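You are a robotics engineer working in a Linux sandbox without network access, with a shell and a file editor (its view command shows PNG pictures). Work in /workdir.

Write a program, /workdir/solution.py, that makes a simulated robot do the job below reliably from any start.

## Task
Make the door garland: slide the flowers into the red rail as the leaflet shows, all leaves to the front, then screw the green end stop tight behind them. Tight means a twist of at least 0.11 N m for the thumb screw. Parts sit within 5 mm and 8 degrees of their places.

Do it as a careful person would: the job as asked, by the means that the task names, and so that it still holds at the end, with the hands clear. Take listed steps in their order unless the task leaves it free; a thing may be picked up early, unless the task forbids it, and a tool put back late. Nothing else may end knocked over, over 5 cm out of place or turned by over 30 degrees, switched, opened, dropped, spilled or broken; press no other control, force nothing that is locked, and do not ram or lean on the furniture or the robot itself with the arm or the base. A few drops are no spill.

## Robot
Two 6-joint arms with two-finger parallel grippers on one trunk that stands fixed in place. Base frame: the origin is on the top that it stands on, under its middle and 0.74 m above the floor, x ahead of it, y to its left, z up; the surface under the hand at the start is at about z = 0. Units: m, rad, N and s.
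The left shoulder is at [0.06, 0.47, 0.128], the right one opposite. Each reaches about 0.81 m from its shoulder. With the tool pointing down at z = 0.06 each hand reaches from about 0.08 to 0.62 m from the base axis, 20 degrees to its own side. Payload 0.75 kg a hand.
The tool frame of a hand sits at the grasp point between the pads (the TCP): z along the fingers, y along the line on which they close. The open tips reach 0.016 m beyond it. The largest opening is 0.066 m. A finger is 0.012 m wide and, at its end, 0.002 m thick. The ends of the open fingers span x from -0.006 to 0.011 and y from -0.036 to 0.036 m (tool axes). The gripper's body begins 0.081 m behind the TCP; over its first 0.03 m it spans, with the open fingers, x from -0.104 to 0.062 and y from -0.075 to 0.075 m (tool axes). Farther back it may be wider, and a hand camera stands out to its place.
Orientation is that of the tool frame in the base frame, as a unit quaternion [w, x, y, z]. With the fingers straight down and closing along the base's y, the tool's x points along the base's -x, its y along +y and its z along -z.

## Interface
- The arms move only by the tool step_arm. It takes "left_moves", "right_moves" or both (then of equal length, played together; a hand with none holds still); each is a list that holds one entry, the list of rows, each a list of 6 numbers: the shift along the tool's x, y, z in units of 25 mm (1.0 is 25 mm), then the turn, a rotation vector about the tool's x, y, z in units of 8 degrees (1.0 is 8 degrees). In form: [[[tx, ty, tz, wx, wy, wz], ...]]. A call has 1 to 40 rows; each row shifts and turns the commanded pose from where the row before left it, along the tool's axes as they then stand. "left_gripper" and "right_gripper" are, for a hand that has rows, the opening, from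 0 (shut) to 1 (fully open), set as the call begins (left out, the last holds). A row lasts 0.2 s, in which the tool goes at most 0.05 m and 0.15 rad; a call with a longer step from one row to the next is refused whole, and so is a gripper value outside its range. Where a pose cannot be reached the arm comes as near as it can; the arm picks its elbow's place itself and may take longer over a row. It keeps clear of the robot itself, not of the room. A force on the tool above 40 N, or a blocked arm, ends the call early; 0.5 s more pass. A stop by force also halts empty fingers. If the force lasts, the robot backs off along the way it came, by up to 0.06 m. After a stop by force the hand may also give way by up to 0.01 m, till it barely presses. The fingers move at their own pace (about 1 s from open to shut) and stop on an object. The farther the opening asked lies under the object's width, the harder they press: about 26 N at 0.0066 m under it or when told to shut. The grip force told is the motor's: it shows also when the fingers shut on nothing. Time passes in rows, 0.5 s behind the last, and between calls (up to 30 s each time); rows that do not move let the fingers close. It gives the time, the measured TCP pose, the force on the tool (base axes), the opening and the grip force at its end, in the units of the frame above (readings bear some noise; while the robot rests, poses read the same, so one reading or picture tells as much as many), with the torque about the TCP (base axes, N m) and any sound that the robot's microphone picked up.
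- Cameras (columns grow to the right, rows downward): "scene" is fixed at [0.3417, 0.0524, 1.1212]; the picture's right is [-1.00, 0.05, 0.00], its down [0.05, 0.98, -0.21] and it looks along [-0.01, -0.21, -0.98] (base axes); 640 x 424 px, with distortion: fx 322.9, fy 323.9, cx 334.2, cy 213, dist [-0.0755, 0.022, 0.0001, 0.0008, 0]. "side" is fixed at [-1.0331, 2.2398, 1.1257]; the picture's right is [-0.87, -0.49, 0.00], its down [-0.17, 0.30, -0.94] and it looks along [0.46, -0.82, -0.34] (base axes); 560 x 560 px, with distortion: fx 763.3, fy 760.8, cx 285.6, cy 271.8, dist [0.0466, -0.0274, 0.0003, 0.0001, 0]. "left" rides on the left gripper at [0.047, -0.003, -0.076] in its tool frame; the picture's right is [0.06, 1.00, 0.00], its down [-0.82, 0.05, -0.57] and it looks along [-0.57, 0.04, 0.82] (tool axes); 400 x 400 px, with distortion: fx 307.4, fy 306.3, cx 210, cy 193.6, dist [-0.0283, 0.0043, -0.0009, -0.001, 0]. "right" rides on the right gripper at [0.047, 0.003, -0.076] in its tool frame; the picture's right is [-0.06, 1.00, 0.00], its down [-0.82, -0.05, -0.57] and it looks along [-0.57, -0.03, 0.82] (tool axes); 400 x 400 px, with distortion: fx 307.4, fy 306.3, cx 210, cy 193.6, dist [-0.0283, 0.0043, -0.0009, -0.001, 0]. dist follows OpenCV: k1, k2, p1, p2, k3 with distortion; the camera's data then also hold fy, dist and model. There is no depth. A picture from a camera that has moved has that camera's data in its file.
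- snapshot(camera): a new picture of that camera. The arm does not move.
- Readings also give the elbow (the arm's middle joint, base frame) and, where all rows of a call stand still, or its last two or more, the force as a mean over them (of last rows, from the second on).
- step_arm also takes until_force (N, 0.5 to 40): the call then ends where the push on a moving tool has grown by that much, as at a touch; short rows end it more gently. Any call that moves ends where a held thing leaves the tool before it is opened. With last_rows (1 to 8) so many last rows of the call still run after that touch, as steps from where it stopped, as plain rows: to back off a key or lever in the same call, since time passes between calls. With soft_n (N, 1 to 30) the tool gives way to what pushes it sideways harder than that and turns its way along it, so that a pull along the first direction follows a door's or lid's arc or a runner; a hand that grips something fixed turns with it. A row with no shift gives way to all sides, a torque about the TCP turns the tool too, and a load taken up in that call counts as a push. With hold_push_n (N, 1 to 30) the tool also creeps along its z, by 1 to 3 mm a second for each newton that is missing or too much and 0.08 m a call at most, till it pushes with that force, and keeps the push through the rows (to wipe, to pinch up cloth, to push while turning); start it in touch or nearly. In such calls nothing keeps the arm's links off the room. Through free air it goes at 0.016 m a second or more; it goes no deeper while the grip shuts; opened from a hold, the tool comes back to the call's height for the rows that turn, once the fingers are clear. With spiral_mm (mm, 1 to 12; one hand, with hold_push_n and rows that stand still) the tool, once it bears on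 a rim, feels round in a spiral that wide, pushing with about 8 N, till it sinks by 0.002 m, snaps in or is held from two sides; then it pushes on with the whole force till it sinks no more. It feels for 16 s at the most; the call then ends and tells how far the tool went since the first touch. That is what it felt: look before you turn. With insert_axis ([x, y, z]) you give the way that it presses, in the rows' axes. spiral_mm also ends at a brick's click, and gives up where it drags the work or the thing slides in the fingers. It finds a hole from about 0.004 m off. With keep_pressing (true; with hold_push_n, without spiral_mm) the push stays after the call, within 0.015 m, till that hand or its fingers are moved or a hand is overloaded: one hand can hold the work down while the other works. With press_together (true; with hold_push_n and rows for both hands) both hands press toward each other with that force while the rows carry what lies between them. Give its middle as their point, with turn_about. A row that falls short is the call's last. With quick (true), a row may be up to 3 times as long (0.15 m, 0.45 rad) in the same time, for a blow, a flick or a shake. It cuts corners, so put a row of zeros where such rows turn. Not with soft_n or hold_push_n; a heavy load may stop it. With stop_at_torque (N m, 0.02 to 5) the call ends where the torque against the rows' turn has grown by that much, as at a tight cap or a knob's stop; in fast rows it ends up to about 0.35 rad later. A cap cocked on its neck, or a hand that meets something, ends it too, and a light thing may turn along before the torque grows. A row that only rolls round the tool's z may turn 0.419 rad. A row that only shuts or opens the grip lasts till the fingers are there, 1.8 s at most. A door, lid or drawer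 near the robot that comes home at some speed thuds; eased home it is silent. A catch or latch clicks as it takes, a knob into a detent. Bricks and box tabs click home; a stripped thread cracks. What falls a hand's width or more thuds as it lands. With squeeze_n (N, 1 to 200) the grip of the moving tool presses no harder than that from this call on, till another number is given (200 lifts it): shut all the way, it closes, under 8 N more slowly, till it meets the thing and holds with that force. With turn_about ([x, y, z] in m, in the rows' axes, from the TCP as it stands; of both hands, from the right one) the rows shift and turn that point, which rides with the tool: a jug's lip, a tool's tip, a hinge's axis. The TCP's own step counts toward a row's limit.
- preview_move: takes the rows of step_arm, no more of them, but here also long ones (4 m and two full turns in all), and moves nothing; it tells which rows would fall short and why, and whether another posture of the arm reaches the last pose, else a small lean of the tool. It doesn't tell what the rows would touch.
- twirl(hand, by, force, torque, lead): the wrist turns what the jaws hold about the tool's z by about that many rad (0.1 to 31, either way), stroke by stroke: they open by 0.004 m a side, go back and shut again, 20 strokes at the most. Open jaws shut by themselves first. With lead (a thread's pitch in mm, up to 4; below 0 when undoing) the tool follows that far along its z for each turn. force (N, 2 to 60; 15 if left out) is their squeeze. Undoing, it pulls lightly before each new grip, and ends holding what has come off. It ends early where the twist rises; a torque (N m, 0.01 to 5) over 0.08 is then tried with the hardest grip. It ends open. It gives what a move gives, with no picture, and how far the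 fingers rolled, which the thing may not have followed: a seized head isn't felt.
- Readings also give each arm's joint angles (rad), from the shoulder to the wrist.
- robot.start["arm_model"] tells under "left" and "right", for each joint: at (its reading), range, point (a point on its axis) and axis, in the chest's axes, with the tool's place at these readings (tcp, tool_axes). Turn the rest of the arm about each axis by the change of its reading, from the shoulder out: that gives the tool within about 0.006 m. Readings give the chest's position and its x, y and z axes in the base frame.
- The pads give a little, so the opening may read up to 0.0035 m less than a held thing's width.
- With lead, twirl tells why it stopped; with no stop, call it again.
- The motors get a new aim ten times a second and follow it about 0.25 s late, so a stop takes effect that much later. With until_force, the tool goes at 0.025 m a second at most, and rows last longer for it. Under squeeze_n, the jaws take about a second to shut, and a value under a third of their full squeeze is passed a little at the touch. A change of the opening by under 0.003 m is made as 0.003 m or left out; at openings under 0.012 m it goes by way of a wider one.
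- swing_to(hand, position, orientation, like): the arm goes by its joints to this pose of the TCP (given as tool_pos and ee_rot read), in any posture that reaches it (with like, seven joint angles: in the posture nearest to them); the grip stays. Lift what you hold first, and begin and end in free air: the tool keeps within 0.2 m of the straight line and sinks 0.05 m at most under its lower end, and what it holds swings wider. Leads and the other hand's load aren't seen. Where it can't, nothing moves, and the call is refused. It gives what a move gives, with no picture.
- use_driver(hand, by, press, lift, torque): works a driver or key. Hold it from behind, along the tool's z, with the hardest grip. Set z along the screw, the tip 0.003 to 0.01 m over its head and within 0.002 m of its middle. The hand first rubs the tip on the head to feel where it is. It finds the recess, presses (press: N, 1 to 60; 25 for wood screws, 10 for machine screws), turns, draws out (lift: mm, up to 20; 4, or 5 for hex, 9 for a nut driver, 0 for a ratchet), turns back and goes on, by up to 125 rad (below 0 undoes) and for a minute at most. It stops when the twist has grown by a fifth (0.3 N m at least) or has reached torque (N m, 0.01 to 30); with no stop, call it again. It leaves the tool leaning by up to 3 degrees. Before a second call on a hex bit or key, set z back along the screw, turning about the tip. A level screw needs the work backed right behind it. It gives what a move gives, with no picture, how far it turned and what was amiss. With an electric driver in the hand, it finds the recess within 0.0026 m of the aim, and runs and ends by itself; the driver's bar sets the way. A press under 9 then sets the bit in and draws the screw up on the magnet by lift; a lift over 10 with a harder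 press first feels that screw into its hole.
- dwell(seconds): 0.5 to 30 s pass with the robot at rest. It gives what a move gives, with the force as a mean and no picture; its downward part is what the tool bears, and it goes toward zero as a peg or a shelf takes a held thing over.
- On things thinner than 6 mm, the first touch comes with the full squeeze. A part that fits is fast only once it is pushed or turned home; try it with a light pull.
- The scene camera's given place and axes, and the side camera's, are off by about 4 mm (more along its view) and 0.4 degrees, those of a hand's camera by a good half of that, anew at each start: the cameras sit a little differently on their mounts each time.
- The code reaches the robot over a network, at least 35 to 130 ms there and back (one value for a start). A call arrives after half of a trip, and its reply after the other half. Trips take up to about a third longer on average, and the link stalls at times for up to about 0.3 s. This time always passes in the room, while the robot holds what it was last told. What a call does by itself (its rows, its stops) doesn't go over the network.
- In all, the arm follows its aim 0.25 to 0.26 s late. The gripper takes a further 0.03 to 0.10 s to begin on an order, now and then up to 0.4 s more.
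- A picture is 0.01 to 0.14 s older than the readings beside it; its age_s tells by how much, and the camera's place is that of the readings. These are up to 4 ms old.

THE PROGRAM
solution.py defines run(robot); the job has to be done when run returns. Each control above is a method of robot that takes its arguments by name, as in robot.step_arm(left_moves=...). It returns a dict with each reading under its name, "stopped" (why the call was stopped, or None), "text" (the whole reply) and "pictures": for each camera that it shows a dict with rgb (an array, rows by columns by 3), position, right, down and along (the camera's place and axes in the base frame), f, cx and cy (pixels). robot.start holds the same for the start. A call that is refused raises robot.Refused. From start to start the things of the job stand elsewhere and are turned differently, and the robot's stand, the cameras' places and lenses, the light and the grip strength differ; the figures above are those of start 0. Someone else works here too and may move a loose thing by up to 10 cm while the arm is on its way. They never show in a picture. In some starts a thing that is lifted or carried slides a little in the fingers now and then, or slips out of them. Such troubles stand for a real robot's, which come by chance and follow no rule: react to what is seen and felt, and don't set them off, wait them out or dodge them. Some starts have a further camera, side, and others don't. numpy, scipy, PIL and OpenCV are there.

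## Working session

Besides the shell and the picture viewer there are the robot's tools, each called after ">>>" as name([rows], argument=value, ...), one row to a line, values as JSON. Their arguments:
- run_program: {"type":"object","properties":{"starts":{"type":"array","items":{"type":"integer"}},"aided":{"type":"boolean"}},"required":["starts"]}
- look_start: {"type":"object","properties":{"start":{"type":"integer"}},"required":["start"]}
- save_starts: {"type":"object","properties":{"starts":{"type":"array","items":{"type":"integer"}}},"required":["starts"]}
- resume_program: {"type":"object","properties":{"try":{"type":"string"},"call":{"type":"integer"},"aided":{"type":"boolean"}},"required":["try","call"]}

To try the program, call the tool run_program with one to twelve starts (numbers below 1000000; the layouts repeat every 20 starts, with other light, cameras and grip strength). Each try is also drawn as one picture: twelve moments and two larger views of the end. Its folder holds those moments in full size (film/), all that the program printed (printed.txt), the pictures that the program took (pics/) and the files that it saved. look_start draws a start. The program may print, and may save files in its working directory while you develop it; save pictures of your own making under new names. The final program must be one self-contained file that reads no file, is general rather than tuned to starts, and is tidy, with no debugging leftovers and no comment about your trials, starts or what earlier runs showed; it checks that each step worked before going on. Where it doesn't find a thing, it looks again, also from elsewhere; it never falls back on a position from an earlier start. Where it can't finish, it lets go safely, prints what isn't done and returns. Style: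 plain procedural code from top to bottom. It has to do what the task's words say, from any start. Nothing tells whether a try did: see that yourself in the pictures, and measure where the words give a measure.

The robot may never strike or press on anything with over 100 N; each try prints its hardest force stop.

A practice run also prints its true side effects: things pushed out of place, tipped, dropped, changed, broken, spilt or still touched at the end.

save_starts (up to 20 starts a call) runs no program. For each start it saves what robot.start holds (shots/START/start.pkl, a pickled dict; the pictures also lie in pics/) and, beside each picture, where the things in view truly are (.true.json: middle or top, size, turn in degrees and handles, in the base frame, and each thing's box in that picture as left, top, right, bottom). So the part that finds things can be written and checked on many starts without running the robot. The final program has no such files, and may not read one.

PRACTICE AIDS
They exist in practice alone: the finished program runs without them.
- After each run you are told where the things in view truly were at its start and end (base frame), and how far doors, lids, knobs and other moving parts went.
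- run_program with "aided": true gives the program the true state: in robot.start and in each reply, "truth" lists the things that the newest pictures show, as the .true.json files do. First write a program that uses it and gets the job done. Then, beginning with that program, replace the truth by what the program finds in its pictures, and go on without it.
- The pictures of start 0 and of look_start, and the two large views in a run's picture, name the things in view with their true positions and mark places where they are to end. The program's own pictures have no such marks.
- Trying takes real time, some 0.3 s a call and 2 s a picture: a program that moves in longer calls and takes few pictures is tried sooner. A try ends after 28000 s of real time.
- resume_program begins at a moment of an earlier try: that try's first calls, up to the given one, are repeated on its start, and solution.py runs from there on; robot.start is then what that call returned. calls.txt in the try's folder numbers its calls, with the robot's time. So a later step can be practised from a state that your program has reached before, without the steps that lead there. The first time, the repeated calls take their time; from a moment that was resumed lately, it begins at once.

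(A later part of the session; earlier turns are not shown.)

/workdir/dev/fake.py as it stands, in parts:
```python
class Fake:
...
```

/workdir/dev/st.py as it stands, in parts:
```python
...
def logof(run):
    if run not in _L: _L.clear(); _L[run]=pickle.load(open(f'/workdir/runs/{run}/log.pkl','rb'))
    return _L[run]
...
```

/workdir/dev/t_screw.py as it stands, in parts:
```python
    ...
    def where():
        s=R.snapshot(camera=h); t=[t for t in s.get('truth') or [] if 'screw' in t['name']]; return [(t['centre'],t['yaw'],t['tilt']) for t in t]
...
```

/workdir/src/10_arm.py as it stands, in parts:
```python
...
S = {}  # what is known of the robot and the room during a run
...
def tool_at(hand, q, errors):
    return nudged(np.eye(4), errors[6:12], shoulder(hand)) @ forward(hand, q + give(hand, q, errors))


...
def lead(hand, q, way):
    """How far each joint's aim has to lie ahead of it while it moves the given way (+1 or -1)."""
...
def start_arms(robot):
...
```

```bash
cd /workdir && cat src/80_job.py dev/rec.py dev/t_full.py dev/sm.py dev/lv.py dev/st.py dev/ed.py dev/tr.py
```

```text
# ---------------------------------------------------------------- the job

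TWIST = 0.2  # N m, with a margin over the 0.11 that counts as tight


def rail_in(view):
    """The rail's frame as a picture shows it; the rail has a little play in its blocks."""
    others = placed_models(S["loose"] + S["fixed"])
    if S["held"]:
        others.append((KINDS[S["held"]["kind"]]["parts"], view["tool"] @ S["held"]["hold"]))
    spread = [0.001, 0.001, 0.0003, 0.001, 0.001, 0.004]
    pose, found, _ = fit([view], RAIL_PARTS, S["board"], spread, reaches=(5, 3, 3), spacing=3, others=others + [(BOARD_PARTS[2:], S["board"])])
    return pose if found > 0.4 else S["board"]


def bay_poses(kind):
    """The poses of a thing, in the rail's frame, at which it is to be let go."""
    if kind == GOLD:
        return [frame([0, 0, RAIL_FLOOR], turn(yaw * DEG * Z)) for yaw in ALL_ROUND]
    place = [0, 0 if kind == GREEN else 0.002, RAIL_FLOOR]
    return [frame(place, turn(yaw * Z)) for yaw in ([0, math.pi] if kind in (WHITE, GREEN) else [0])]


def is_seated(thing):
    """Whether a flower stands in the rail, the stop over the screw hole, or the screw in the stop."""
    kind, pose = thing["kind"], inverse(S["rail"]) @ thing["pose"]
    x, y, z = pose[:3, 3]
    if kind == GOLD:
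        return math.hypot(x, y) < 0.004 and z < RAIL_FLOOR + 0.006 and tilt_of(pose) < 15 * DEG
    square = pose[0, 0] if kind not in (WHITE, GREEN) else abs(pose[0, 0])
    along = abs(y) < 0.0025 if kind == GREEN else -0.005 < y < 0.36
    return along and abs(x) < 0.002 and abs(z - RAIL_FLOOR) < 0.0025 and square > math.cos(5 * DEG) and tilt_of(pose) < 5 * DEG


def hover_over_bay(goal, height):
    """Holds the load over its place till it sits still in the fingers. Returns the tool's pose for that place,
    or None if the load has turned so far that the hand would not fit there."""
    held = S["held"]
    travel("right", shifted(S["board"] @ goal @ inverse(held["hold"]), (height + 0.014) * Z))
    for attempt in range(3):
        before = held["hold"]
        S["rail"] = rail_in(look_at_load("right"))
        change = step_between(before, held["hold"], np.zeros(3))
        pose = S["rail"] @ goal @ inverse(held["hold"])
        if visit("right", pose, held["width"], S["loose"] + S["fixed"])[0] == math.inf:
            return None
        if attempt and np.linalg.norm(change[:3]) < 0.001 and np.linalg.norm(change[3:]) < 2 * DEG:
            break
        go("right", [shifted(pose, (height + 0.003) * Z)], 0.05)
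        settle("right", shifted(pose, height * Z), held["hold"][:3, 3], 0.0008, 3, Z)
    return pose


def lower_screw(goal):
    """Feels the held screw into the stop's hole and brings it over the thread; tells whether it went in.
    Where the tip lands on the stop instead, its height is known, and so its place along the line of sight."""
    held, stop = S["held"], S["fixed"][-1]
    axes, tip = (S["rail"] @ goal @ inverse(held["hold"]))[:3, :3], held["hold"][:3, 3]

    def tip_at(place):
        return frame(place - axes @ tip, axes)

    view = look("right")
    for _ in range(8):
        recognise(view, stop)
        mouth = apply(stop["pose"], STOP_HEIGHT * Z)
        go("right", [tip_at(mouth + 0.004 * Z)], 0.03)
        settle("right", tip_at(mouth + 0.002 * Z), tip, 0.0004, 6, Z)
        stopped = move("right", [shifted(tool("right"), (mouth[2] - 0.004 - apply(tool("right"), tip)[2]) * Z)], 0.03)
        view = look("right")
        depth = mouth[2] - apply(view["tool"], tip)[2]
        LOG('touch', depth=depth, off=apply(view["tool"], tip) - mouth)
        if depth > 0.0024 and not stopped:
            thread = apply(S["rail"], RAIL_FLOOR * Z)
            go("right", [tip_at(thread + 0.006 * Z)], 0.03)
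            settle("right", tip_at(thread + 0.004 * Z), tip, 0.0005, 4, Z)
            go("right", [tip_at(thread + 0.001 * Z)], 0.03)
            return True
        landed = on_level(view, seen_at(view, apply(view["tool"], tip)), mouth[2])
        tip = (tip + apply(inverse(view["tool"]), landed)) / 2
        go("right", [shifted(tool("right"), 0.012 * Z)], 0.04)
        before = held["hold"]
        view = look_at_load("right")
        if np.linalg.norm(held["hold"][:3, 3] - before[:3, 3]) > 0.0015:
            axes, tip = (S["rail"] @ goal @ inverse(held["hold"]))[:3, :3], held["hold"][:3, 3]
    return False


def seat(plan):
    """Takes the held thing to the open end of the rail and sets it in."""
    held, goal = S["held"], inverse(S["board"]) @ plan["goal"]
    pose = hover_over_bay(goal, 0.024 if held["kind"] == GOLD else 0.011)
    if pose is None:
        return put_down("right")
    if held["kind"] == GOLD:
        expect(lower_screw(goal), "the screw did not go into its hole")
    else:
        go("right", [shifted(pose, 0.007 * Z)], 0.03)
        settle("right", shifted(pose, 0.0055 * Z), held["hold"][:3, 3], tries=4, slack=Z)
        go("right", [shifted(pose, 0.0005 * Z)], 0.03)
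    S["rail"] = rail_in(let_go("right"))


def follow_board(view):
    """The board lies loose. If it has been shifted, so has all that is on it."""
    pose, found, _ = fit([view], BOARD_PARTS[:2], S["board"], [0.02, 0.02, 1e-5, 1e-5, 1e-5, 0.05], reaches=(6, 4, 3))
    shift = pose @ inverse(S["board"])
    far = max(math.dist(apply(pose, corner), apply(S["board"], corner)) for corner in BOARD_PARTS[0]["points"])
    LOG('board', far=far, found=found)
    if found > 0.5 and far > 0.002:
        for thing in S["loose"] + S["fixed"]:
            if ground(thing["pose"][None, :3, 3])[0] > 0:
                thing["pose"] = shift @ thing["pose"]
        S["board"], S["rail"] = pose, shift @ S["rail"]


def next_step(kind):
    """Does one step towards having a thing of this kind in the open end; returns the thing once it is there."""
    if S["stale"]:
        survey()
    view = overview()
    follow_board(view)
    check_places(view)
    mine = [thing for thing in S["loose"] if thing["kind"] == kind]
    expect(mine, f"no {KINDS[kind]['name']} was found")
    seated = [thing for thing in mine if is_under_lips(thing)] + [thing for thing in mine if is_seated(thing)]
    blocking = [thing for thing in S["loose"] if in_lane(thing["kind"], thing["pose"]) and not is_under_lips(thing)]
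    goals = [S["board"] @ pose for pose in bay_poses(kind)]

    def effort(thing):
        cost, plan = plan_delivery(thing, goals)
        far = math.dist(thing["pose"][:3, 3], shoulder("right"))
        return cost + 5 * far + 3 * tilt_of(thing["pose"]) - 20 * any(thing is other for other in blocking), plan, thing

    _, plan, thing = (0, None, seated[0]) if seated else min(map(effort, mine), key=lambda entry: entry[0])
    blocking = [other for other in blocking if other is not thing]
    if blocking:
        relay(blocking[0])
    elif seated:
        return thing
    elif not plan:
        relay(thing)
    elif take(plan):
        seat(plan)
    return None


def pusher_at(thing, y):
    """The pose of the nearly shut fingers behind a flower at this place along the rail."""
    pitch = -20 - 125 * max(0.0, y - 0.15)
    behind = 0.014 if thing["kind"] == WHITE else 0.0155
    return S["rail"] @ frame([0, y - behind, 0.028], down(90 * DEG, pitch * DEG)) @ frame([0.0016, 0, -TIP])


def push(thing, y, end):
    """Pushes a flower along the rail from y to end, draws back and looks where it has got to."""
    set_grip("right", 0.004, rest=0)
    start = pusher_at(thing, y - 0.012)
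    travel("right", shifted(start, 0.02 * Z))
    go("right", [start], 0.05)
    settle("right", pusher_at(thing, y - 0.008), (0, 0, TIP), 0.001, 3, S["rail"][:3, 1])
    if end - y > 0.02:
        go("right", [pusher_at(thing, step) for step in np.linspace(y, end - 0.012, 2 + int((end - y) / 0.05))[1:]], 0.06)
    go("right", [pusher_at(thing, end - 0.003)], 0.03)
    settle("right", pusher_at(thing, end), (0, 0, TIP), 0.0012, 2)
    go("right", [shifted(pusher_at(thing, end - 0.012), 0.005 * Z), shifted(pusher_at(thing, end - 0.02), 0.035 * Z)], 0.08)
    set_grip("right", FULL_OPENING, rest=0)
    for back, up in ((0.02, 0.055), (0.05, 0.09)):
        go("right", [shifted(pusher_at(thing, end - back), up * Z)], 0.03)
        view = look("right")
        S["rail"] = rail_in(view)
        seen = flower_in_rail([view], thing["kind"], max(y - 0.005, end - 0.06))
        if seen:
            return thing.update(seen)
    raise Setback("a flower did not slide along the rail")


def slide_home(thing):
    """Slides a flower under the lips and then as far as it goes; tells whether it got there."""
    end, more = next_place(), 0.0
    for _ in range(5):
        y = apply(inverse(S["rail"]), thing["pose"][:3, 3])[1]
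        if y > end - 0.0015 - more:
            return True
        if y < 0.025 and end > 0.05:
            push(thing, y, 0.04)
        else:
            push(thing, y, end + more)
            more += 0.0007
    return False


def tighten(screw):
    """Turns the screw down stroke by stroke; tells whether it got tight. Fingers that slip round the knob would
    drag the light rail along, so they grip as hard as they can and a stroke ends where the twist is reached."""
    spot = apply(S["rail"], (RAIL_FLOOR + 0.032 + TIP) * Z)
    roll = readings_for("right", frame(spot, down(90 * DEG)))[5]
    pose = frame(spot, down(90 * DEG + roll + 2.6))
    set_grip("right", 0.038, rest=0)
    travel("right", backed(pose, HOVER))
    arrive("right", pose, -Z, (0, 0, TIP))
    for _ in range(18):
        set_grip("right", 0, rest=5, squeeze_n=200)
        expect(abs(opening("right") - 0.0244) < 0.003, "the fingers missed the screw's knob")
        q = read_joints("right")
        stopped = follow("right", [q + [0, 0, 0, 0, 0, 0.06 * row] for row in range(1, 39)], touching=True, stop_at_torque=TWIST)
        tight = stopped and read_joints("right")[5] - q[5] < 0.3
        set_grip("right", 0.036, rest=3)
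        expect(not stopped or "torque grew" in stopped, f"the right arm was stopped: {stopped}")
        if tight:
            break
        if read_joints("right")[5] > 0.3:
            go("right", [pose], 0.16)
        settle("right", frame(spot, tool("right")[:3, :3]), (0, 0, TIP), tries=4)
    go("right", [backed(tool("right"), HOVER)], 0.05)
    return tight


def finish_one(kind):
    """Gets the next part into its place for good; tells whether that worked."""
    for _ in range(14):
        try:
            thing = next_step(kind)
            if thing and (kind == GREEN or (tighten(thing) if kind == GOLD else slide_home(thing))):
                S["loose"] = [other for other in S["loose"] if other is not thing]
                S["fixed"].append(thing)
                return True
        except Setback as trouble:
            print("Setback:", trouble)
            recover()
    return False


def find_the_work():
    for hand in HANDS:
        move(hand, [PARK[hand]], 0.22)
    for _ in range(3):
        view = overview()
        S["board"] = S["rail"] = find_board(view)
        if S["board"] is not None:
            S["leaflet"] = find_leaflet(view)
            return True
    return False


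def run(robot):
    start_arms(robot)
    start_cameras()
    S.update(loose=[], fixed=[], held=None, stale=True, clutter=np.zeros(FIELD_SIZE[::-1]))
    if not find_the_work():
        print("Not done: the board with the rail was not found.")
        return
    for number, kind in enumerate(STEPS):
        if not finish_one(kind):
            print("Not done:", ", ".join(KINDS[left]["name"] for left in STEPS[number:]))
            break
    for hand in HANDS:
        move(hand, [lifted(tool(hand)), PARK[hand]], 0.2)
import pickle,copy
class Rec:
    """records every call"""
    def __init__(s,robot): s.r=robot; s.start=robot.start; s.log=[]; s.Refused=robot.Refused; s.n=0
    def __getattr__(s,name):
        f=getattr(s.r,name)
        def call(**kw):
            st=None
            if name=='snapshot' and 'board' in S:
                st=copy.deepcopy({k:S.get(k) for k in('errors','doubt','loose','fixed','held','rail','board','leaflet','wood')}); st['reply']={k:v for k,v in S['reply'].items() if k!='pictures'}
            out=f(**kw); s.n+=1; m=[k for k in kw if 'moves' in k]
            s.log.append(dict(call=name,n=s.n,kw={k:v for k,v in kw.items() if 'moves' not in k},out=dict(out),state=st,hand=m[0].split('_')[0] if m else kw.get('hand'),rows=len(kw[m[0]][0]) if m else '')); return out
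        return call
def LOG(tag,**kw): S['robot'].log.append(dict(call='note',tag=tag,**kw))
def SAVE(): pickle.dump((S['robot'].start,S['robot'].log,{k:S[k] for k in('errors','board','leaflet') if k in S}),open('log.pkl','wb'))
def _hook():
    g=globals(); _settle=g['settle']; _exp=g['expect']; _take=g['take']; _judged=g['judged']
    def settle(hand,*a,**k):
        n=S['robot'].n; m=_settle(hand,*a,**k); LOG('settle',calls=S['robot'].n-n,miss=np.round(m*[1e3,1e3,1e3,57,57,57],1)); return m
    def expect(c,t):
        if c is None or c is False or (not isinstance(c,(dict,list)) and not c) or (isinstance(c,(dict,list)) and not len(c)): LOG('SETBACK',why=t)
        _exp(c,t)
    def take(plan):
        t=plan['thing']; LOG('take',hand=plan['hand'],kind=t['kind'],at=np.round(t['pose'][:3,3],3),tilt=round(tilt_of(t['pose'])/DEG),b=round(plan['grasp']['pitch']/DEG),w=plan['grasp']['width'],to=np.round(plan['goal'][:3,3],3)); return _take(plan)
    _send=g['send_aims']
    def send_aims(hand,aims,**k):
        q0=read_joints(hand); a0=S['aim'][hand].copy(); w0=S['way'][hand].copy(); r=_send(hand,aims,**k)
        if aims: S['robot'].log[-1]['mv']=dict(q0=q0,a0=a0,w0=w0,a1=np.array(aims[-1]),q1=read_joints(hand),n=len(aims),fr=S['friction'][hand].copy())
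        return r
    g.update(send_aims=send_aims,settle=settle,expect=expect,take=take)
_hook()
_run=run
def run(robot):
    try: _run(Rec(robot))
    finally: SAVE()
# one-screen summary of logs
import pickle,sys,numpy as np,glob,os
for d in sorted(sum((glob.glob(f'/workdir/runs/{a}*') for a in sys.argv[1:] if a[0]!='-'),[])):
    if not os.path.exists(d+'/log.pkl'): continue
    start,log,_=pickle.load(open(d+'/log.pkl','rb')); n=0; out=[]; N={}
    for e in log:
        n=e.get('n',n)
        if e['call']!='note':
            if 'sound' in e['out'].get('text','') : out.append(f"{n}:SOUND({[l for l in e['out']['text'].split(chr(10)) if 'sound' in l][0][-30:]})")
            continue
        t=e['tag']
        if t=='take': out.append(f"{n}:{e['hand'][0]}{'.. GW   OYSR'[0:0]}{ {2:'G',3:'W',6:'O',7:'Y',8:'S',9:'R'}[e['kind']]}"+(f"t{e['tilt']}" if e['tilt']>3 else '')+(f"b{e['b']}" if e['b'] else '')+('' if e.get('direct',abs(e['to'][2]-.018)<.001) else '>'))
        elif t=='SETBACK': out.append(f"{n}:!!{e['why'][:45]}")
        elif t=='load' and (e['q']<.65 or abs(e['change'][:3]).max()>3 or abs(e['change'][3:]).max()>8): out.append(f"{n}:load{e['q']:.2f}{np.round(e['change']).astype(int).tolist()}".replace(' ',''))
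        elif t=='inrail' and e['q']>0.2 and (e['q']<.65 or e['found']<.5 or e['gain']<400): out.append(f"{n}:rail q{e['q']:.2f} f{e['found']:.2f} g{e['gain']:.0f}")
        elif t=='board' and e['far']>.002: out.append(f"{n}:board{e['far']*1000:.1f}")
        elif t=='touch': out.append(f"{n}:touch{np.round(e['off']*1000,1).tolist()}".replace(' ',''))
        elif t not in('load','inrail','board','settle') : out.append(f"{n}:{t}"+''.join(f" {k}={np.round(v,3).tolist() if not isinstance(v,str) else v}" for k,v in e.items() if k not in('call','tag')))
    print(os.path.basename(d),n,' '.join(out))
# log viewer: lv.py run [text a b | pics n1 n2 ... | range a b]
import pickle,sys,re,cv2,numpy as np
start,log,X=pickle.load(open(f'/workdir/runs/{sys.argv[1]}/log.pkl','rb')); mode=sys.argv[2]; A=[int(a) for a in sys.argv[3:]]
def grid(ims,cols):
    ims=ims+[ims[0]*0]*(-len(ims)%cols); return np.vstack([np.hstack(ims[i:i+cols]) for i in range(0,len(ims),cols)])
if mode=='text':
    n=0
    for e in log:
        n=e.get('n',n)
        if not A[0]<=n<=A[1]: continue
        if e['call']=='note': print('   #',e['tag'],{k:(np.round(v,4).tolist() if isinstance(v,(np.ndarray,float)) else v) for k,v in e.items() if k not in('call','tag')})
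        elif e['call']=='snapshot': print(n,'snap',e['kw']['camera'])
        else:
            o=e['out']; h=e.get('hand') or 'right'
            print(n,e['call'][:4],h[0],e.get('rows',''),*[f'{k[-7:]}={round(v,3)}' for k,v in e['kw'].items() if isinstance(v,(int,float))],o[h+'_tool_pos'],o[h+'_gripper_width'],o[h+'_finger_force'],o[h+'_contact_force'],o['stopped'] or '',o.get('sound',''))
else:
    E=[e for e in log if e['call']=='snapshot' and (e['n'] in A if mode=='pics' else A[0]<=e['n']<=A[1] and e['kw']['camera']!='scene')]; ims=[]
    size=400 if len(E)<=4 else 300 if len(E)<=10 else 240
    for e in E[:24]:
        im=cv2.resize((255*(e['out']['pictures'][e['kw']['camera']]['rgb'][:,:,::-1]/255.)**.75).astype(np.uint8),(size,size),interpolation=cv2.INTER_AREA); cv2.putText(im,str(e['n']),(3,16),0,.55,(0,255,255),2); ims.append(im)
    cv2.imwrite('/workdir/v/m.png',grid(ims,min(len(ims),{400:4,300:5,240:6}[size]))); print([e['n'] for e in E])
exec(open('/workdir/dev/geo.py').read()); exec(open('/workdir/dev/fake.py').read())
_L={}
def bright(rgb,g=.7): return (255*(np.clip(rgb,0,255)/255.)**g).astype(np.uint8)[:,:,::-1].copy()
COL=np.array([(255,80,0),(90,140,190),(0,170,0),(255,255,255),(60,60,60),(200,0,255),(0,120,255),(0,200,160),(0,255,255),(0,0,255)],np.uint8)
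def logof(run):
    if run not in _L: _L.clear(); _L[run]=pickle.load(open(f'/workdir/runs/{run}/log.pkl','rb'))
    return _L[run]
def at(run,n):
    """restores the state before picture n; look() then returns that picture"""
    import copy
    start,log,_=logof(run); e=[e for e in log if e.get('n')==n][0]
    R=Fake(start); start_arms(R); start_cameras(); S.update(copy.deepcopy(e['state'])); S['clutter']=np.zeros(FIELD_SIZE[::-1])
    R.snapshot=lambda camera:e['out']; globals()['sight']=lambda *a:1
    return e
def truth_near(e,name,p):
    T=[t for t in e['out'].get('truth') or [] if name in t['name']]
    return min(T,key=lambda t:np.linalg.norm(np.subtract(t['centre'],p))) if T else None
def zoom(v,im,p,mm=45,size=240,scale=1):
    px=seen_at(v,np.array(p))*scale; r=int(307/np.linalg.norm(p-v['pose'][:3,3])*mm/1000*scale)
    return cv2.resize(cv2.getRectSubPix(im,(2*r,2*r),tuple(px)),(size,size),interpolation=cv2.INTER_AREA)
def pair(v,kind,pose,mm=45,size=240):
    p=apply(pose,KINDS[kind]['middle'])
    return [zoom(v,draw(v,[(KINDS[kind]['parts'],pose)]),p,mm,size,2),zoom(v,COL[v['paints'].argmax(0)],p,mm,size)]
def sub(f,a,b):
    f='/workdir/src/'+[n for n in __import__('os').listdir('/workdir/src') if n.startswith(str(f))][0]
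    s=open(f).read(); assert s.count(a)==1,(f,a,s.count(a)); open(f,'w').write(s.replace(a,b))
def between(f,a,b,new):
    f='/workdir/src/'+[n for n in __import__('os').listdir('/workdir/src') if n.startswith(str(f))][0]
    s=open(f).read(); i=s.index(a); j=s.index(b,i+1) if b else len(s); open(f,'w').write(s[:i]+new+s[j:])
# tr.py run a b name... : truth of things at each picture (only when changed)
import pickle,sys
start,log,_=pickle.load(open(f'/workdir/runs/{sys.argv[1]}/log.pkl','rb')); a,b=map(int,sys.argv[2:4]); last={}
for e in log:
    if e['call']=='snapshot' and a<=e['n']<=b:
        for nm in sys.argv[4:]:
            T=[(t['centre'],t['yaw'],t['tilt']) for t in e['out'].get('truth') or [] if nm in t['name']]
            new=[t for t in T if t not in last.setdefault(nm,[])]
            if new: print(e['n'],nm,new); last[nm]+=new
```

```bash
cd /workdir && ls runs | tail -8 && python dev/sm.py 013 && python dev/lv.py 013_start28 text 622 735 | cut -c1-190
```

```text
011_start28
011_start39
012_start26
012_start28
012_start39
013_start26
013_start28
013_start39
013_start26 782 31:rO 81:rW 126:rail q0.58 f0.68 g271 128:rail q0.65 f0.57 g289 160:rY 207:rW 250:rail q0.76 f0.61 g397 251:lR> 278:rR 327:lW> 353:rW 401:rYb25 446:lWb5> 459:!!the left hand has no way to its place 497:rW 551:rO 592:rG 622:rSt89b-90> 646:board2.3 646:rSt90b-50 670:touch[-0.8,-1.8,-4.4] 678:board2.3
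013_start28 820 31:rW> 53:rW> 75:rO 127:rW 129:!!a thing is no longer where it was 160:rW 197:rail q0.59 f0.79 g272 199:rail q0.67 f0.71 g298 231:rY 278:rW 330:rail q0.71 f0.75 g342 331:lR> 353:rR 401:lW> 427:rW 471:rail q0.75 f0.44 g371 472:rYb25 514:lWb15> 538:rW 580:rO 615:rG 636:rG 665:rGb5 690:rSb-30 716:touch[2.0,2.5,0.1] 722:touch[-0.3,-1.1,-3.6]
013_start39 734 31:rO 79:rW 130:rail q0.53 f0.61 g242 132:rail q0.66 f0.52 g310 133:rY 179:rW 219:rail q0.68 f0.53 g343 220:lR> 241:board2.7 241:rRb-5 265:board2.1 286:lWb25> 307:board2.0 307:rW 311:!!a thing is no longer where it was 342:board2.1 342:rW 388:rail q0.74 f0.46 g389 389:rYt163b110> 398:rYt163b-125> 426:rYt16b5 470:lW> 495:board2.0 495:rW 542:rOb20 578:rG 606:rSb-30 628:touch[-1.5,-0.5,-4.2]
622 step r 3 [0.2604, -0.289, 0.0561] 0.0196 19.4 [0.8, 1.4, -10.1]  
623 step r 11 [0.3162, -0.1519, 0.068] 0.0196 19.5 [1.4, 1.6, 6.1]  
624 snap right
   # load {'q': 0.9556, 'change': [-0.2, -0.1, 0.4, 0.4, 0.1, 0.1]}
625 step r 3 [0.3157, -0.1544, 0.0579] 0.0196 19.8 [1.1, 0.7, 6.4]  
626 step r 2 [0.3169, -0.1532, 0.0527] 0.0196 19.6 [2.4, 3.1, 5.1]  
   # settle {'calls': 1, 'miss': [-0.7, 0.2, 1.6, -0.2, 0.2, 0.1]}
627 snap right
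   # load {'q': 0.8505, 'change': [0.1, 0.0, -0.2, 0.3, 0.2, 0.2]}
628 step r 2 [0.3158, -0.1531, 0.0505] 0.0196 19.4 [-8.5, -9.0, -0.7]  
629 step r 2 [0.318, -0.1538, 0.0488] 0.0196 19.3 [-6.4, -8.6, 2.0]  
630 step r 2 [0.3167, -0.153, 0.0482] 0.0196 19.4 [-6.3, -7.0, 1.3]  
   # settle {'calls': 2, 'miss': [0.2, 0.1, 0.4, -0.1, -0.3, -0.0]}
631 step r 2 [0.3156, -0.1545, 0.0432] 0.0196 19.3 [4.2, 2.4, 8.0]  
632 step r 4 gripper=0.603 [0.3154, -0.1544, 0.0433] 0.0396 0.1 [-2.0, -2.0, -1.0]  
633 step r 4 [0.3158, -0.1539, 0.0669] 0.0396 0.0 [-1.4, 0.8, -8.8]  
634 step r 3 gripper=1.0 [0.3154, -0.1546, 0.0881] 0.0656 0.0 [-1.1, -0.5, -9.2]  
635 snap right
636 snap scene
   # board {'far': 0.0003, 'found': 0.9294}
   # take {'hand': 'right', 'kind': 2, 'at': [0.319, -0.157, 0.018], 'tilt': 0, 'b': 0, 'w': 0.0198, 'to': [0.32, -0.155, 0.018]}
637 step r 34 gripper=1.0 [0.3158, -0.1621, 0.0892] 0.0656 0.1 [2.1, 1.7, 6.5]  
638 snap right
639 step r 3 gripper=0.603 [0.3133, -0.1589, 0.0598] 0.0396 0.1 [2.3, 2.5, 5.1]  
640 step r 2 [0.3151, -0.1612, 0.0574] 0.0396 0.1 [1.4, -0.6, 5.3]  
   # settle {'calls': 1, 'miss': [0.1, 0.5, -1.9, 0.4, 0.2, 0.3]}
641 step r 3 [0.3153, -0.1621, 0.0469] 0.0396 0.0 [1.2, 2.6, 5.2]  
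642 step r 2 [0.3154, -0.1615, 0.0425] 0.0396 0.1 [2.2, 1.8, 5.4]  
643 step r 2 [0.3151, -0.1613, 0.042] 0.0396 0.0 [-1.0, 1.0, 4.9]  
644 step r 2 [0.3147, -0.1614, 0.0404] 0.0396 0.1 [-4.1, -3.5, 2.1]  
645 step r 2 [0.3149, -0.161, 0.0432] 0.0396 0.0 [7.3, 10.0, -4.3]  
   # settle {'calls': 4, 'miss': [0.4, 0.2, 0.2, -0.4, 0.0, -0.1]}
646 step r 8 gripper=0.0 ueeze_n=20 [0.3149, -0.161, 0.0432] 0.0196 19.6 [8.0, 9.6, -0.1]  
647 step r 3 [0.3164, -0.161, 0.0632] 0.0196 19.0 [-0.2, 0.5, -8.6]  
648 step r 6 [0.3161, -0.1589, 0.0685] 0.0196 19.2 [0.7, 1.2, 6.6]  
649 snap right
   # load {'q': 0.9714, 'change': [-0.2, -0.2, 0.4, 0.0, 0.8, 0.5]}
650 step r 3 [0.3164, -0.1591, 0.0569] 0.0196 19.6 [0.5, -0.6, 4.7]  
651 step r 2 [0.315, -0.1578, 0.0544] 0.0196 20.0 [2.5, 1.1, 6.5]  
652 step r 2 [0.3148, -0.1577, 0.0537] 0.0196 19.7 [0.3, 0.9, 5.6]  
653 step r 2 [0.3156, -0.1587, 0.0533] 0.0196 19.2 [-1.1, -1.3, 5.1]  
   # settle {'calls': 3, 'miss': [0.3, 0.8, 1.4, 0.2, -0.0, -0.1]}
654 snap right
   # load {'q': 0.8349, 'change': [0.2, -0.1, -0.4, 0.3, 0.4, 0.2]}
655 step r 2 [0.3162, -0.1573, 0.0497] 0.0196 19.1 [2.4, 0.9, 5.5]  
656 step r 2 [0.3151, -0.1574, 0.0477] 0.0196 19.1 [2.4, 2.8, 5.5]  
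657 step r 2 [0.3154, -0.1585, 0.0462] 0.0196 19.1 [-4.2, -6.6, 1.5]  
658 step r 2 [0.3151, -0.1588, 0.0468] 0.0196 19.3 [8.0, 8.9, -4.2]  
659 step r 2 [0.3151, -0.1582, 0.0504] 0.0196 19.4 [3.1, 4.5, -7.7]  
   # settle {'calls': 4, 'miss': [0.6, 0.4, -1.6, 0.3, 0.3, 0.1]}
660 step r 3 [0.3155, -0.1548, 0.0472] 0.0196 19.7 [1.7, 2.0, 5.8]  
661 step r 4 gripper=0.603 [0.3151, -0.1545, 0.0473] 0.0396 0.0 [1.0, 2.0, 0.7]  
662 step r 4 [0.3146, -0.1518, 0.0742] 0.0396 0.1 [0.3, -0.4, -9.5]  
663 step r 3 gripper=1.0 [0.3133, -0.1531, 0.0925] 0.0656 0.0 [0.1, 1.7, -8.9]  
664 snap right
665 snap scene
   # board {'far': 0.0004, 'found': 0.9}
   # take {'hand': 'right', 'kind': 2, 'at': [0.319, -0.152, 0.018], 'tilt': 0, 'b': 5, 'w': 0.0198, 'to': [0.32, -0.155, 0.018]}
666 step r 34 gripper=1.0 [0.3141, -0.1449, 0.0883] 0.0656 0.1 [1.4, 1.9, 5.6]  
667 snap right
668 step r 3 gripper=0.603 [0.3169, -0.1473, 0.0568] 0.0416 0.0 [0.8, 3.1, 6.1]  
669 step r 2 [0.3147, -0.1467, 0.0555] 0.0388 0.0 [2.3, 3.3, 5.3]  
   # settle {'calls': 1, 'miss': [0.4, 0.0, -0.7, -0.1, -0.6, 0.0]}
670 step r 2 [0.3156, -0.148, 0.045] 0.0388 0.0 [1.3, 0.7, 6.3]  
671 step r 2 [0.3143, -0.1474, 0.0427] 0.0388 0.0 [2.5, 1.6, 5.6]  
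   # settle {'calls': 1, 'miss': [0.5, 0.0, 0.1, 0.3, 0.1, -0.2]}
672 step r 8 gripper=0.0 ueeze_n=20 [0.3141, -0.1478, 0.0408] 0.0196 19.2 [3.5, 4.0, 6.2]  
673 step r 4 [0.3141, -0.1477, 0.0605] 0.0196 19.7 [-0.6, 0.3, -9.9]  
674 step r 6 [0.3145, -0.1519, 0.0675] 0.0196 19.4 [2.0, 2.4, 5.1]  
675 snap right
   # load {'q': 0.956, 'change': [-0.4, 0.1, -0.4, 0.2, 1.1, -0.2]}
676 step r 3 [0.314, -0.1508, 0.0541] 0.0196 19.4 [0.8, 2.2, 6.7]  
677 step r 2 [0.3144, -0.1525, 0.0518] 0.0196 19.7 [1.0, 3.1, 5.5]  
   # settle {'calls': 1, 'miss': [0.5, 0.4, -0.2, 0.2, 0.1, -0.1]}
678 snap right
   # load {'q': 0.8609, 'change': [0.1, -0.0, -0.1, 0.2, 0.0, 0.1]}
679 step r 2 [0.3156, -0.1536, 0.0452] 0.0196 19.8 [1.4, 3.3, 5.5]  
680 step r 2 [0.3146, -0.1533, 0.0434] 0.0196 18.9 [-4.3, -4.0, 1.6]  
681 step r 2 [0.3149, -0.1536, 0.0429] 0.0196 19.4 [-5.4, -6.9, 2.7]  
682 step r 2 [0.3149, -0.1536, 0.0429] 0.0196 19.4 [-5.8, -7.0, 3.3]  
683 step r 2 [0.3157, -0.1518, 0.0429] 0.0196 19.4 [-0.8, 2.0, 4.3]  
   # settle {'calls': 4, 'miss': [-0.5, -0.4, 3.0, -0.6, -0.1, -0.0]}
684 step r 2 [0.315, -0.1521, 0.0411] 0.0196 19.9 [-7.5, -12.4, 0.4]  
685 step r 4 gripper=0.603 [0.3139, -0.1518, 0.04] 0.0396 0.0 [-4.4, -7.0, 3.2]  
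686 step r 4 [0.3148, -0.1511, 0.065] 0.0396 0.0 [1.4, -0.5, -9.0]  
687 step r 3 gripper=1.0 [0.3164, -0.1483, 0.0865] 0.0656 0.0 [-0.2, -0.8, -8.9]  
688 snap right
689 snap scene
   # board {'far': 0.0003, 'found': 0.9176}
690 snap scene
   # board {'far': 0.0004, 'found': 0.9176}
   # take {'hand': 'right', 'kind': 8, 'at': [0.335, -0.301, 0.016], 'tilt': 0, 'b': -30, 'w': 0.0244, 'to': [0.32, -0.155, 0.018]}
691 step r 40 gripper=1.0 [0.3427, -0.2774, 0.1037] 0.0656 0.0 [-9.6, -8.1, -1.7]  
692 step r 3 [0.3432, -0.2808, 0.1028] 0.0656 0.0 [-7.9, -5.3, -1.5]  
693 snap right
694 step r 3 gripper=0.673 [0.3356, -0.2945, 0.0783] 0.0448 0.0 [1.9, 3.0, 4.5]  
   # settle {'calls': 0, 'miss': [-0.1, -0.4, -2.4, 0.1, 0.2, -0.1]}
695 step r 3 [0.3335, -0.2981, 0.0705] 0.0448 0.1 [2.4, 1.8, 5.5]  
696 step r 2 [0.3319, -0.301, 0.0649] 0.0448 0.0 [2.7, 2.8, 5.3]  
697 step r 2 [0.3329, -0.3008, 0.0638] 0.0448 0.0 [3.7, 4.4, 4.8]  
698 step r 2 [0.3321, -0.3008, 0.0669] 0.0448 0.2 [10.9, 10.3, -4.7]  
699 step r 2 [0.332, -0.3008, 0.0671] 0.0448 0.1 [11.0, 8.9, -2.2]  
700 step r 2 [0.333, -0.3002, 0.0662] 0.0448 0.2 [11.5, 10.5, -2.5]  
   # settle {'calls': 5, 'miss': [-0.6, -0.2, -0.4, -0.7, 0.7, -0.1]}
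701 step r 8 gripper=0.0 ueeze_n=20 [0.333, -0.3001, 0.0659] 0.0244 19.0 [11.4, 10.6, -0.6]  
702 step r 4 [0.3325, -0.3003, 0.0858] 0.0244 19.2 [-0.4, -0.3, -8.6]  
703 step r 10 [0.3143, -0.1533, 0.1067] 0.0244 18.8 [1.8, 2.8, 5.6]  
704 snap right
   # load {'q': 0.8744, 'change': [0.0, -0.2, 0.5, -0.0, 1.6, 0.1]}
705 step r 3 [0.3164, -0.1525, 0.0962] 0.0244 19.7 [-9.4, -15.3, -1.7]  
   # settle {'calls': 0, 'miss': [-0.2, -0.1, -3.0, -0.2, 0.0, 0.2]}
706 snap right
   # load {'q': 0.87, 'change': [-0.3, 0.0, 1.0, 0.0, 0.8, -0.2]}
707 snap right
708 step r 3 [0.3179, -0.1522, 0.0888] 0.0244 18.9 [-10.2, -14.8, 0.1]  
709 step r 2 [0.3175, -0.1502, 0.0852] 0.0244 19.0 [-7.7, -10.9, -0.9]  
710 step r 2 [0.3167, -0.1522, 0.0863] 0.0244 19.2 [-4.9, -7.4, -0.4]  
711 step r 2 [0.3167, -0.1527, 0.0883] 0.0244 18.8 [0.3, -1.1, -8.9]  
712 step r 2 [0.3171, -0.1522, 0.0895] 0.0244 18.5 [8.2, 12.1, -2.4]  
713 step r 2 [0.3172, -0.1521, 0.0895] 0.0244 19.5 [2.0, 3.9, -7.0]  
714 step r 2 [0.3179, -0.1511, 0.0934] 0.0244 18.9 [3.8, 4.8, -5.1]  
   # settle {'calls': 6, 'miss': [-1.7, -1.6, -6.7, -0.2, 0.6, 0.2]}
715 step r 4 [0.3177, -0.1506, 0.0844] 0.0244 18.6 [-1.6, -2.3, 7.0]  
716 snap right
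   # touch {'depth': -0.0001, 'off': [0.002, 0.0025, 0.0001]}
717 step r 3 [0.318, -0.15, 0.1015] 0.0244 18.9 [1.9, 1.2, -7.4]  
718 snap right
   # load {'q': 0.8918, 'change': [-0.2, -0.1, 0.5, -0.3, -0.1, 0.1]}
719 step r 4 [0.3184, -0.1531, 0.0879] 0.0244 18.9 [0.2, 1.1, 4.3]  
720 step r 2 [0.3172, -0.1528, 0.0851] 0.0244 19.4 [0.9, 0.7, 4.8]  
   # settle {'calls': 1, 'miss': [-0.2, 0.2, 1.6, 0.0, -0.5, 0.4]}
721 step r 2 [0.3167, -0.1532, 0.0806] 0.0244 18.7 [2.0, 2.2, 4.6]  
722 snap right
   # touch {'depth': 0.0036, 'off': [-0.0003, -0.0011, -0.0036]}
723 step r 2 [0.3173, -0.1527, 0.0754] 0.0244 19.1 [2.3, 2.3, 6.6]  
724 step r 2 [0.3162, -0.1512, 0.075] 0.0244 19.0 [1.7, 1.6, 5.8]  
725 step r 2 [0.3167, -0.1513, 0.0741] 0.0244 18.8 [0.7, 0.6, 4.3]  
726 step r 2 [0.3178, -0.1523, 0.0745] 0.0244 19.0 [0.6, -1.2, 4.3]  
727 step r 2 [0.3172, -0.1512, 0.0742] 0.0244 18.9 [1.8, 2.3, 4.6]  
   # settle {'calls': 4, 'miss': [-0.3, -0.5, -0.5, -0.4, -0.2, 0.2]}
728 step r 2 [0.3173, -0.1509, 0.0707] 0.024 18.2 [0.8, 2.4, 5.2]  
729 step r 4 gripper=0.673 [0.317, -0.151, 0.0708] 0.044 0.0 [-5.2, -6.9, -1.5]  
730 step r 4 [0.3207, -0.1401, 0.0922] 0.044 0.0 [-11.4, -16.4, -1.9]  
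731 step r 3 gripper=1.0 [0.3237, -0.1295, 0.1094] 0.066 0.1 [-11.5, -18.5, -3.5]  
732 snap right
733 snap scene
   # board {'far': 0.0001, 'found': 0.9471}
734 step r 40 gripper=0.576 [0.319, -0.1472, 0.1119] 0.0384 0.1 [9.9, 15.3, 0.3]  
735 step r 19 [0.3171, -0.1559, 0.1138] 0.0384 0.1 [10.6, 14.2, 0.6]  
```

```bash
cd /workdir && python dev/lv.py 013_start26 text 440 475 | cut -c1-200; cat dev/fake.py | head -40; head -30 dev/geo.py
```

```text
440 step r 8 [0.317, -0.0757, 0.0551] 0.0043 0.1 [-8.5, -12.5, -0.5]  
441 step r 3 [0.318, -0.0668, 0.0575] 0.0043 0.1 [-9.4, -13.1, 0.2]  
442 step r 2 [0.3179, -0.0636, 0.0574] 0.0043 0.1 [-7.7, -10.4, 2.0]  
   # settle {'calls': 1, 'miss': [-0.2, -0.8, -0.5, -0.9, -0.1, 0.0]}
443 step r 4 [0.3192, -0.0845, 0.0956] 0.0043 0.0 [2.6, 4.1, -7.2]  
444 step r 4 gripper=1.0 [0.3165, -0.0845, 0.1099] 0.0659 0.1 [0.7, -1.1, -9.6]  
445 snap right
   # inrail {'q': 0.8692, 'gain': 1940.0383, 'found': 0.5586, 'at': [-0.0, 0.1202, 0.0061], 'end': 0.117}
446 snap scene
   # board {'far': 0.0003, 'found': 0.9017}
   # take {'hand': 'left', 'kind': 3, 'at': [0.543, 0.266, 0.0], 'tilt': 0, 'b': 5, 'w': 0.0285, 'to': [0.16, 0.0, 0.0]}
447 step r 18 [0.2028, -0.3617, 0.2568] 0.0659 0.0 [2.4, 3.7, -6.8]  
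448 step l 35 gripper=1.0 [0.5394, 0.2645, 0.0737] 0.0659 0.0 [2.5, -1.2, 4.8]  
449 snap left
450 step l 3 gripper=0.735 [0.5412, 0.2618, 0.0485] 0.0479 0.0 [5.1, -1.8, 5.2]  
451 step l 2 [0.5414, 0.2624, 0.0446] 0.0479 0.2 [-8.5, 3.2, 1.5]  
   # settle {'calls': 1, 'miss': [0.8, -0.4, 1.0, -0.3, -0.0, -0.1]}
452 step l 2 [0.5423, 0.2629, 0.0369] 0.0479 0.1 [-2.7, 0.7, 3.9]  
453 step l 2 [0.5438, 0.2615, 0.0345] 0.0479 0.2 [1.9, -1.5, 5.8]  
454 step l 2 [0.5419, 0.2624, 0.0329] 0.0479 0.1 [-1.2, 1.0, 2.8]  
455 step l 2 [0.5429, 0.2611, 0.0325] 0.0479 0.0 [0.5, -0.6, 3.8]  
456 step l 2 [0.543, 0.2614, 0.0325] 0.0479 0.1 [4.2, -2.4, 4.1]  
457 step l 2 [0.5431, 0.2614, 0.0325] 0.0479 0.1 [-0.4, -1.1, 4.9]  
   # settle {'calls': 5, 'miss': [-0.0, 0.3, 1.2, 0.5, -0.1, 0.1]}
458 step l 8 gripper=0.0 ueeze_n=3 [0.5432, 0.2612, 0.0319] 0.0274 5.1 [9.4, -4.3, 7.7]  
459 step l 3 [0.5441, 0.2614, 0.0515] 0.0274 5.9 [0.1, 0.5, -7.7]  
   # SETBACK {'why': 'the left hand has no way to its place'}
460 step l 23 [0.1583, 0.0087, 0.0591] 0.0274 4.3 [1.2, -3.0, 5.3]  
461 step l 2 [0.1611, 0.0096, 0.0515] 0.0274 4.5 [-0.3, -1.8, 4.7]  
   # settle {'calls': 0, 'miss': [0.2, -0.6, -3.9, -0.4, 0.0, 0.0]}
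462 step l 3 [0.1614, 0.0094, 0.0388] 0.0274 5.2 [0.1, -3.0, 4.9]  
463 step l 2 [0.1617, 0.0094, 0.0362] 0.0274 5.3 [-0.2, -2.7, 4.8]  
   # settle {'calls': 1, 'miss': [-0.5, -0.1, -0.6, 0.3, 0.3, -0.1]}
464 step l 4 gripper=0.735 [0.1617, 0.0101, 0.0338] 0.0486 0.1 [-1.9, 7.0, 2.3]  
465 step l 4 [0.1625, 0.0125, 0.0602] 0.0486 0.2 [0.7, -2.2, -8.1]  
466 step l 3 gripper=1.0 [0.1635, 0.0146, 0.0795] 0.0659 0.1 [0.2, -0.1, -9.1]  
467 snap left
468 step l 3 gripper=1.0 [0.1635, 0.0146, 0.0795] 0.0659 0.0 [-1.6, -0.3, -7.2]  
469 step l 5 [0.1645, 0.018, 0.1026] 0.0659 0.1 [-0.4, -1.1, -7.9]  
470 step l 23 gripper=1.0 [0.2025, 0.2629, 0.2606] 0.0659 0.0 [-0.4, -1.3, -7.5]  
471 snap left
472 step l 34 [0.4533, 0.2821, 0.2891] 0.0659 0.1 [-9.6, 5.2, -5.5]  
473 snap left
474 step l 8 [0.4101, 0.1135, 0.2877] 0.0659 0.1 [-8.8, 13.1, -8.2]  
475 snap left
class Fake:
    def __init__(s,start): s.start=start
    def snapshot(s,camera): return {'pictures':{camera:s.pic}}
import pickle,sys,json,os
import glob
for f in sorted(glob.glob('/workdir/src/*.py')): exec(compile(open(f).read(),f,'exec'))
def box(paint,x,y,z,traced=True): return prism(paint,oblong(x,y),*z,traced)
np.set_printoptions(precision=3,suppress=True,linewidth=170)
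G=dict(hw=15,iw=12,ei=10,fl=6,wt=11.5,lt=13.3,y0=-21,ly=25,gap=5.5,chx=3.5,chy=7,hr=2.7,rx=-35,ey=5,bh=7.4,bw=11.8,b1=52,b2=297,bl=24,eb=12.2,ew=12,eh=5.3,eg=.5,sg=.3,cy=134,L=390,bx=130,by=330)
def rect(x,y): return [(a,b) for a in x for b in y]
def rail_model(g):
    y1=g['y0']+g['L']
    P=topped(RED,rect((-g['hw'],g['hw']),(g['y0'],y1)),0,g['fl'])
    for s in (-1,1):
        P+=topped(RED,rect((s*g['iw'],s*g['hw']),(g['y0'],g['ly'])),g['fl'],g['wt'])
        plan=[(s*g['hw'],g['ly']),(s*(g['gap']+g['chx']),g['ly']),(s*g['gap'],g['ly']+g['chy']),(s*g['gap'],y1-g['ey']),(s*g['hw'],y1-g['ey'])]
        P.append(box(RED,(s*g['iw'],s*g['hw']),(g['ly'],y1),(g['fl'],g['lt']-2),False)); P[-1]['paint']=ANY
        P+=topped(GOLD,plan,g['lt']-2,g['lt'],ANY)
        P.append(box(GOLD,(s*g['ei'],s*g['hw']),(y1-g['ey'],y1),(g['lt']-.2,g['lt'])))
        for b in (g['b1'],g['b2']):
            P+=topped(WOOD,rect((s*(g['hw']+g['sg']),s*(g['hw']+g['sg']+g['bw'])),(b,b+g['bl'])),0,g['bh'],ANY)
    P+=topped(RED,rect((-g['ei'],g['ei']),(y1-g['ey'],y1)),g['fl'],g['lt'])
    P.append(turned(DARK,[(g['hr'],g['fl']-.1),(g['hr'],g['fl']+.05)]))
    P+=topped(WOOD,rect((-g['ew'],g['ew']),(g['y0']-g['eb'],g['y0']-g['eg'])),0,g['eh'],ANY)
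    P+=topped(WOOD,rect((-g['ew'],g['ew']),(y1+g['eg'],y1+g['eb'])),0,g['eh'],ANY)
    cx,cy=-g['rx'],g['cy']
    P+=topped(BLUE,rect((cx-g['bx'],cx+g['bx']),(cy-g['by'],cy+g['by'])),-12,0,ANY)
    return P
def draw(view,items,scale=2):
    im=cv2.resize(np.clip(view['rgb'][:,:,::-1]*1.25,0,255).astype(np.uint8),None,fx=scale,fy=scale,interpolation=cv2.INTER_CUBIC)
    for parts,pose in items:
        T=np.linalg.inv(view['pose'])@pose
        pts,n,i,o=outline(view,parts,T,3,1.5)
```

```bash
cd /workdir && cat > dev/m4.py <<'E'
exec(open('/workdir/dev/st.py').read())
rows=[]
for run in sys.argv[1:]:
    start,log,_=logof(run); R=Fake(start); start_arms(R)
    for e in log:
        m=e.get('mv')
        if not m or e['out']['stopped']: continue
        h=e['hand']; S['friction'][h]=m['fr']
        d=m['a1']-m['a0']; way=np.where(np.abs(d)>1e-6,np.sign(m['a1']-lead(h,m['q1'],0)-m['q1']),0)
        tgt=m['a1']-lead(h,m['q1'],way)
        for j in range(6): rows.append((j,m['n'],way[j],m['w0'][j],tgt[j]-m['q0'][j],m['q1'][j]-m['q0'][j],tool_at(h,m['q1'],np.zeros(20))[2,3],m['fr'][j],e['out'][h+'_gripper_width']))
A=np.array(rows); np.save('/tmp/mv.npy',A)
for j in range(5):
    for name,sel in(('still',A[:,2]==0),('same',(A[:,2]*A[:,3]>0)),('rev+',(A[:,2]*A[:,3]<0)&(A[:,2]>0)),('rev-',(A[:,2]*A[:,3]<0)&(A[:,2]<0))):
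        s=''
        for lo,hi in((0,.003),(.003,.008),(.008,.03),(.03,.3)):
            B=A[sel&(A[:,0]==j)&(A[:,1]<=3)&((np.abs(A[:,4])>=lo)&(np.abs(A[:,4])<hi) if name!='still' else lo==0)]
            if len(B)>3:
                err=(B[:,5]-B[:,4])*B[:,2]*1e3 if name!='still' else B[:,5]*1e3
                s+=f' | n{len(B):4d} {err.mean():5.1f}+-{err.std():4.1f}'
            else: s+=' |'+' '*18
        print(j,f'{name:5s}',s)
E
python dev/m4.py 013_start26 013_start28 013_start39
```

```text
0 still  | n 722   0.0+- 1.3 |                   |                   |                  
0 same   | n  82   0.0+- 1.2 | n  70  -0.4+- 1.9 | n  85   0.1+- 2.0 | n  10  -1.1+- 2.8
0 rev+   | n  44   0.1+- 1.5 | n  40  -0.3+- 2.2 | n  25  -0.2+- 1.9 | n   5  -1.2+- 2.0
0 rev-   | n  58   0.0+- 1.5 | n  43  -0.8+- 2.5 | n  43  -0.4+- 2.2 | n  32  -1.5+- 3.0
1 still  | n 456   0.6+- 1.7 |                   |                   |                  
1 same   | n  37   0.2+- 1.9 | n 159  -0.0+- 2.6 | n 274   0.0+- 2.8 | n 127   1.4+- 3.2
1 rev+   |                   | n   5   0.8+- 5.5 | n  13  -0.4+- 5.2 | n  28   0.5+- 3.4
1 rev-   |                   | n  29  -1.2+- 4.0 | n  21  -1.2+- 4.6 | n 107   0.4+- 4.2
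2 still  | n 645   0.5+- 2.5 |                   |                   |                  
2 same   | n  33  -0.1+- 3.8 | n  50  -0.1+- 4.0 | n 223  -1.2+- 4.1 | n 133  -0.9+- 4.5
2 rev+   |                   | n   6   3.1+- 3.6 | n  22  -0.4+- 4.5 | n  23   0.2+- 4.6
2 rev-   | n   6   0.5+- 2.9 | n   4   1.3+- 2.6 | n  52   0.9+- 4.6 | n  59  -1.0+- 4.7
3 still  | n 261  -0.1+- 3.8 |                   |                   |                  
3 same   | n 122  -1.4+- 1.7 | n 166  -1.4+- 2.4 | n 191  -1.9+- 3.5 | n  44  -3.0+- 6.0
3 rev+   | n  43  -1.1+- 1.6 | n  85  -0.8+- 2.0 | n  87  -2.0+- 3.5 | n  15  -4.4+-10.1
3 rev-   | n  42  -1.3+- 2.0 | n  96  -1.7+- 2.5 | n  69  -1.8+- 3.2 | n  34  -4.4+- 3.5
4 still  | n 264  -1.2+- 3.0 |                   |                   |                  
4 same   | n  49  -1.2+- 1.9 | n 163  -1.6+- 3.1 | n 175  -1.6+- 3.7 | n 238  -1.4+- 3.5
4 rev+   | n  17  -1.6+- 2.4 | n  37  -1.9+- 3.0 | n  82  -0.1+- 3.2 | n 117  -1.5+- 4.0
4 rev-   | n  12  -1.5+- 2.2 | n  25  -2.0+- 2.5 | n  36  -2.3+- 4.1 | n  43  -0.5+- 3.1
```

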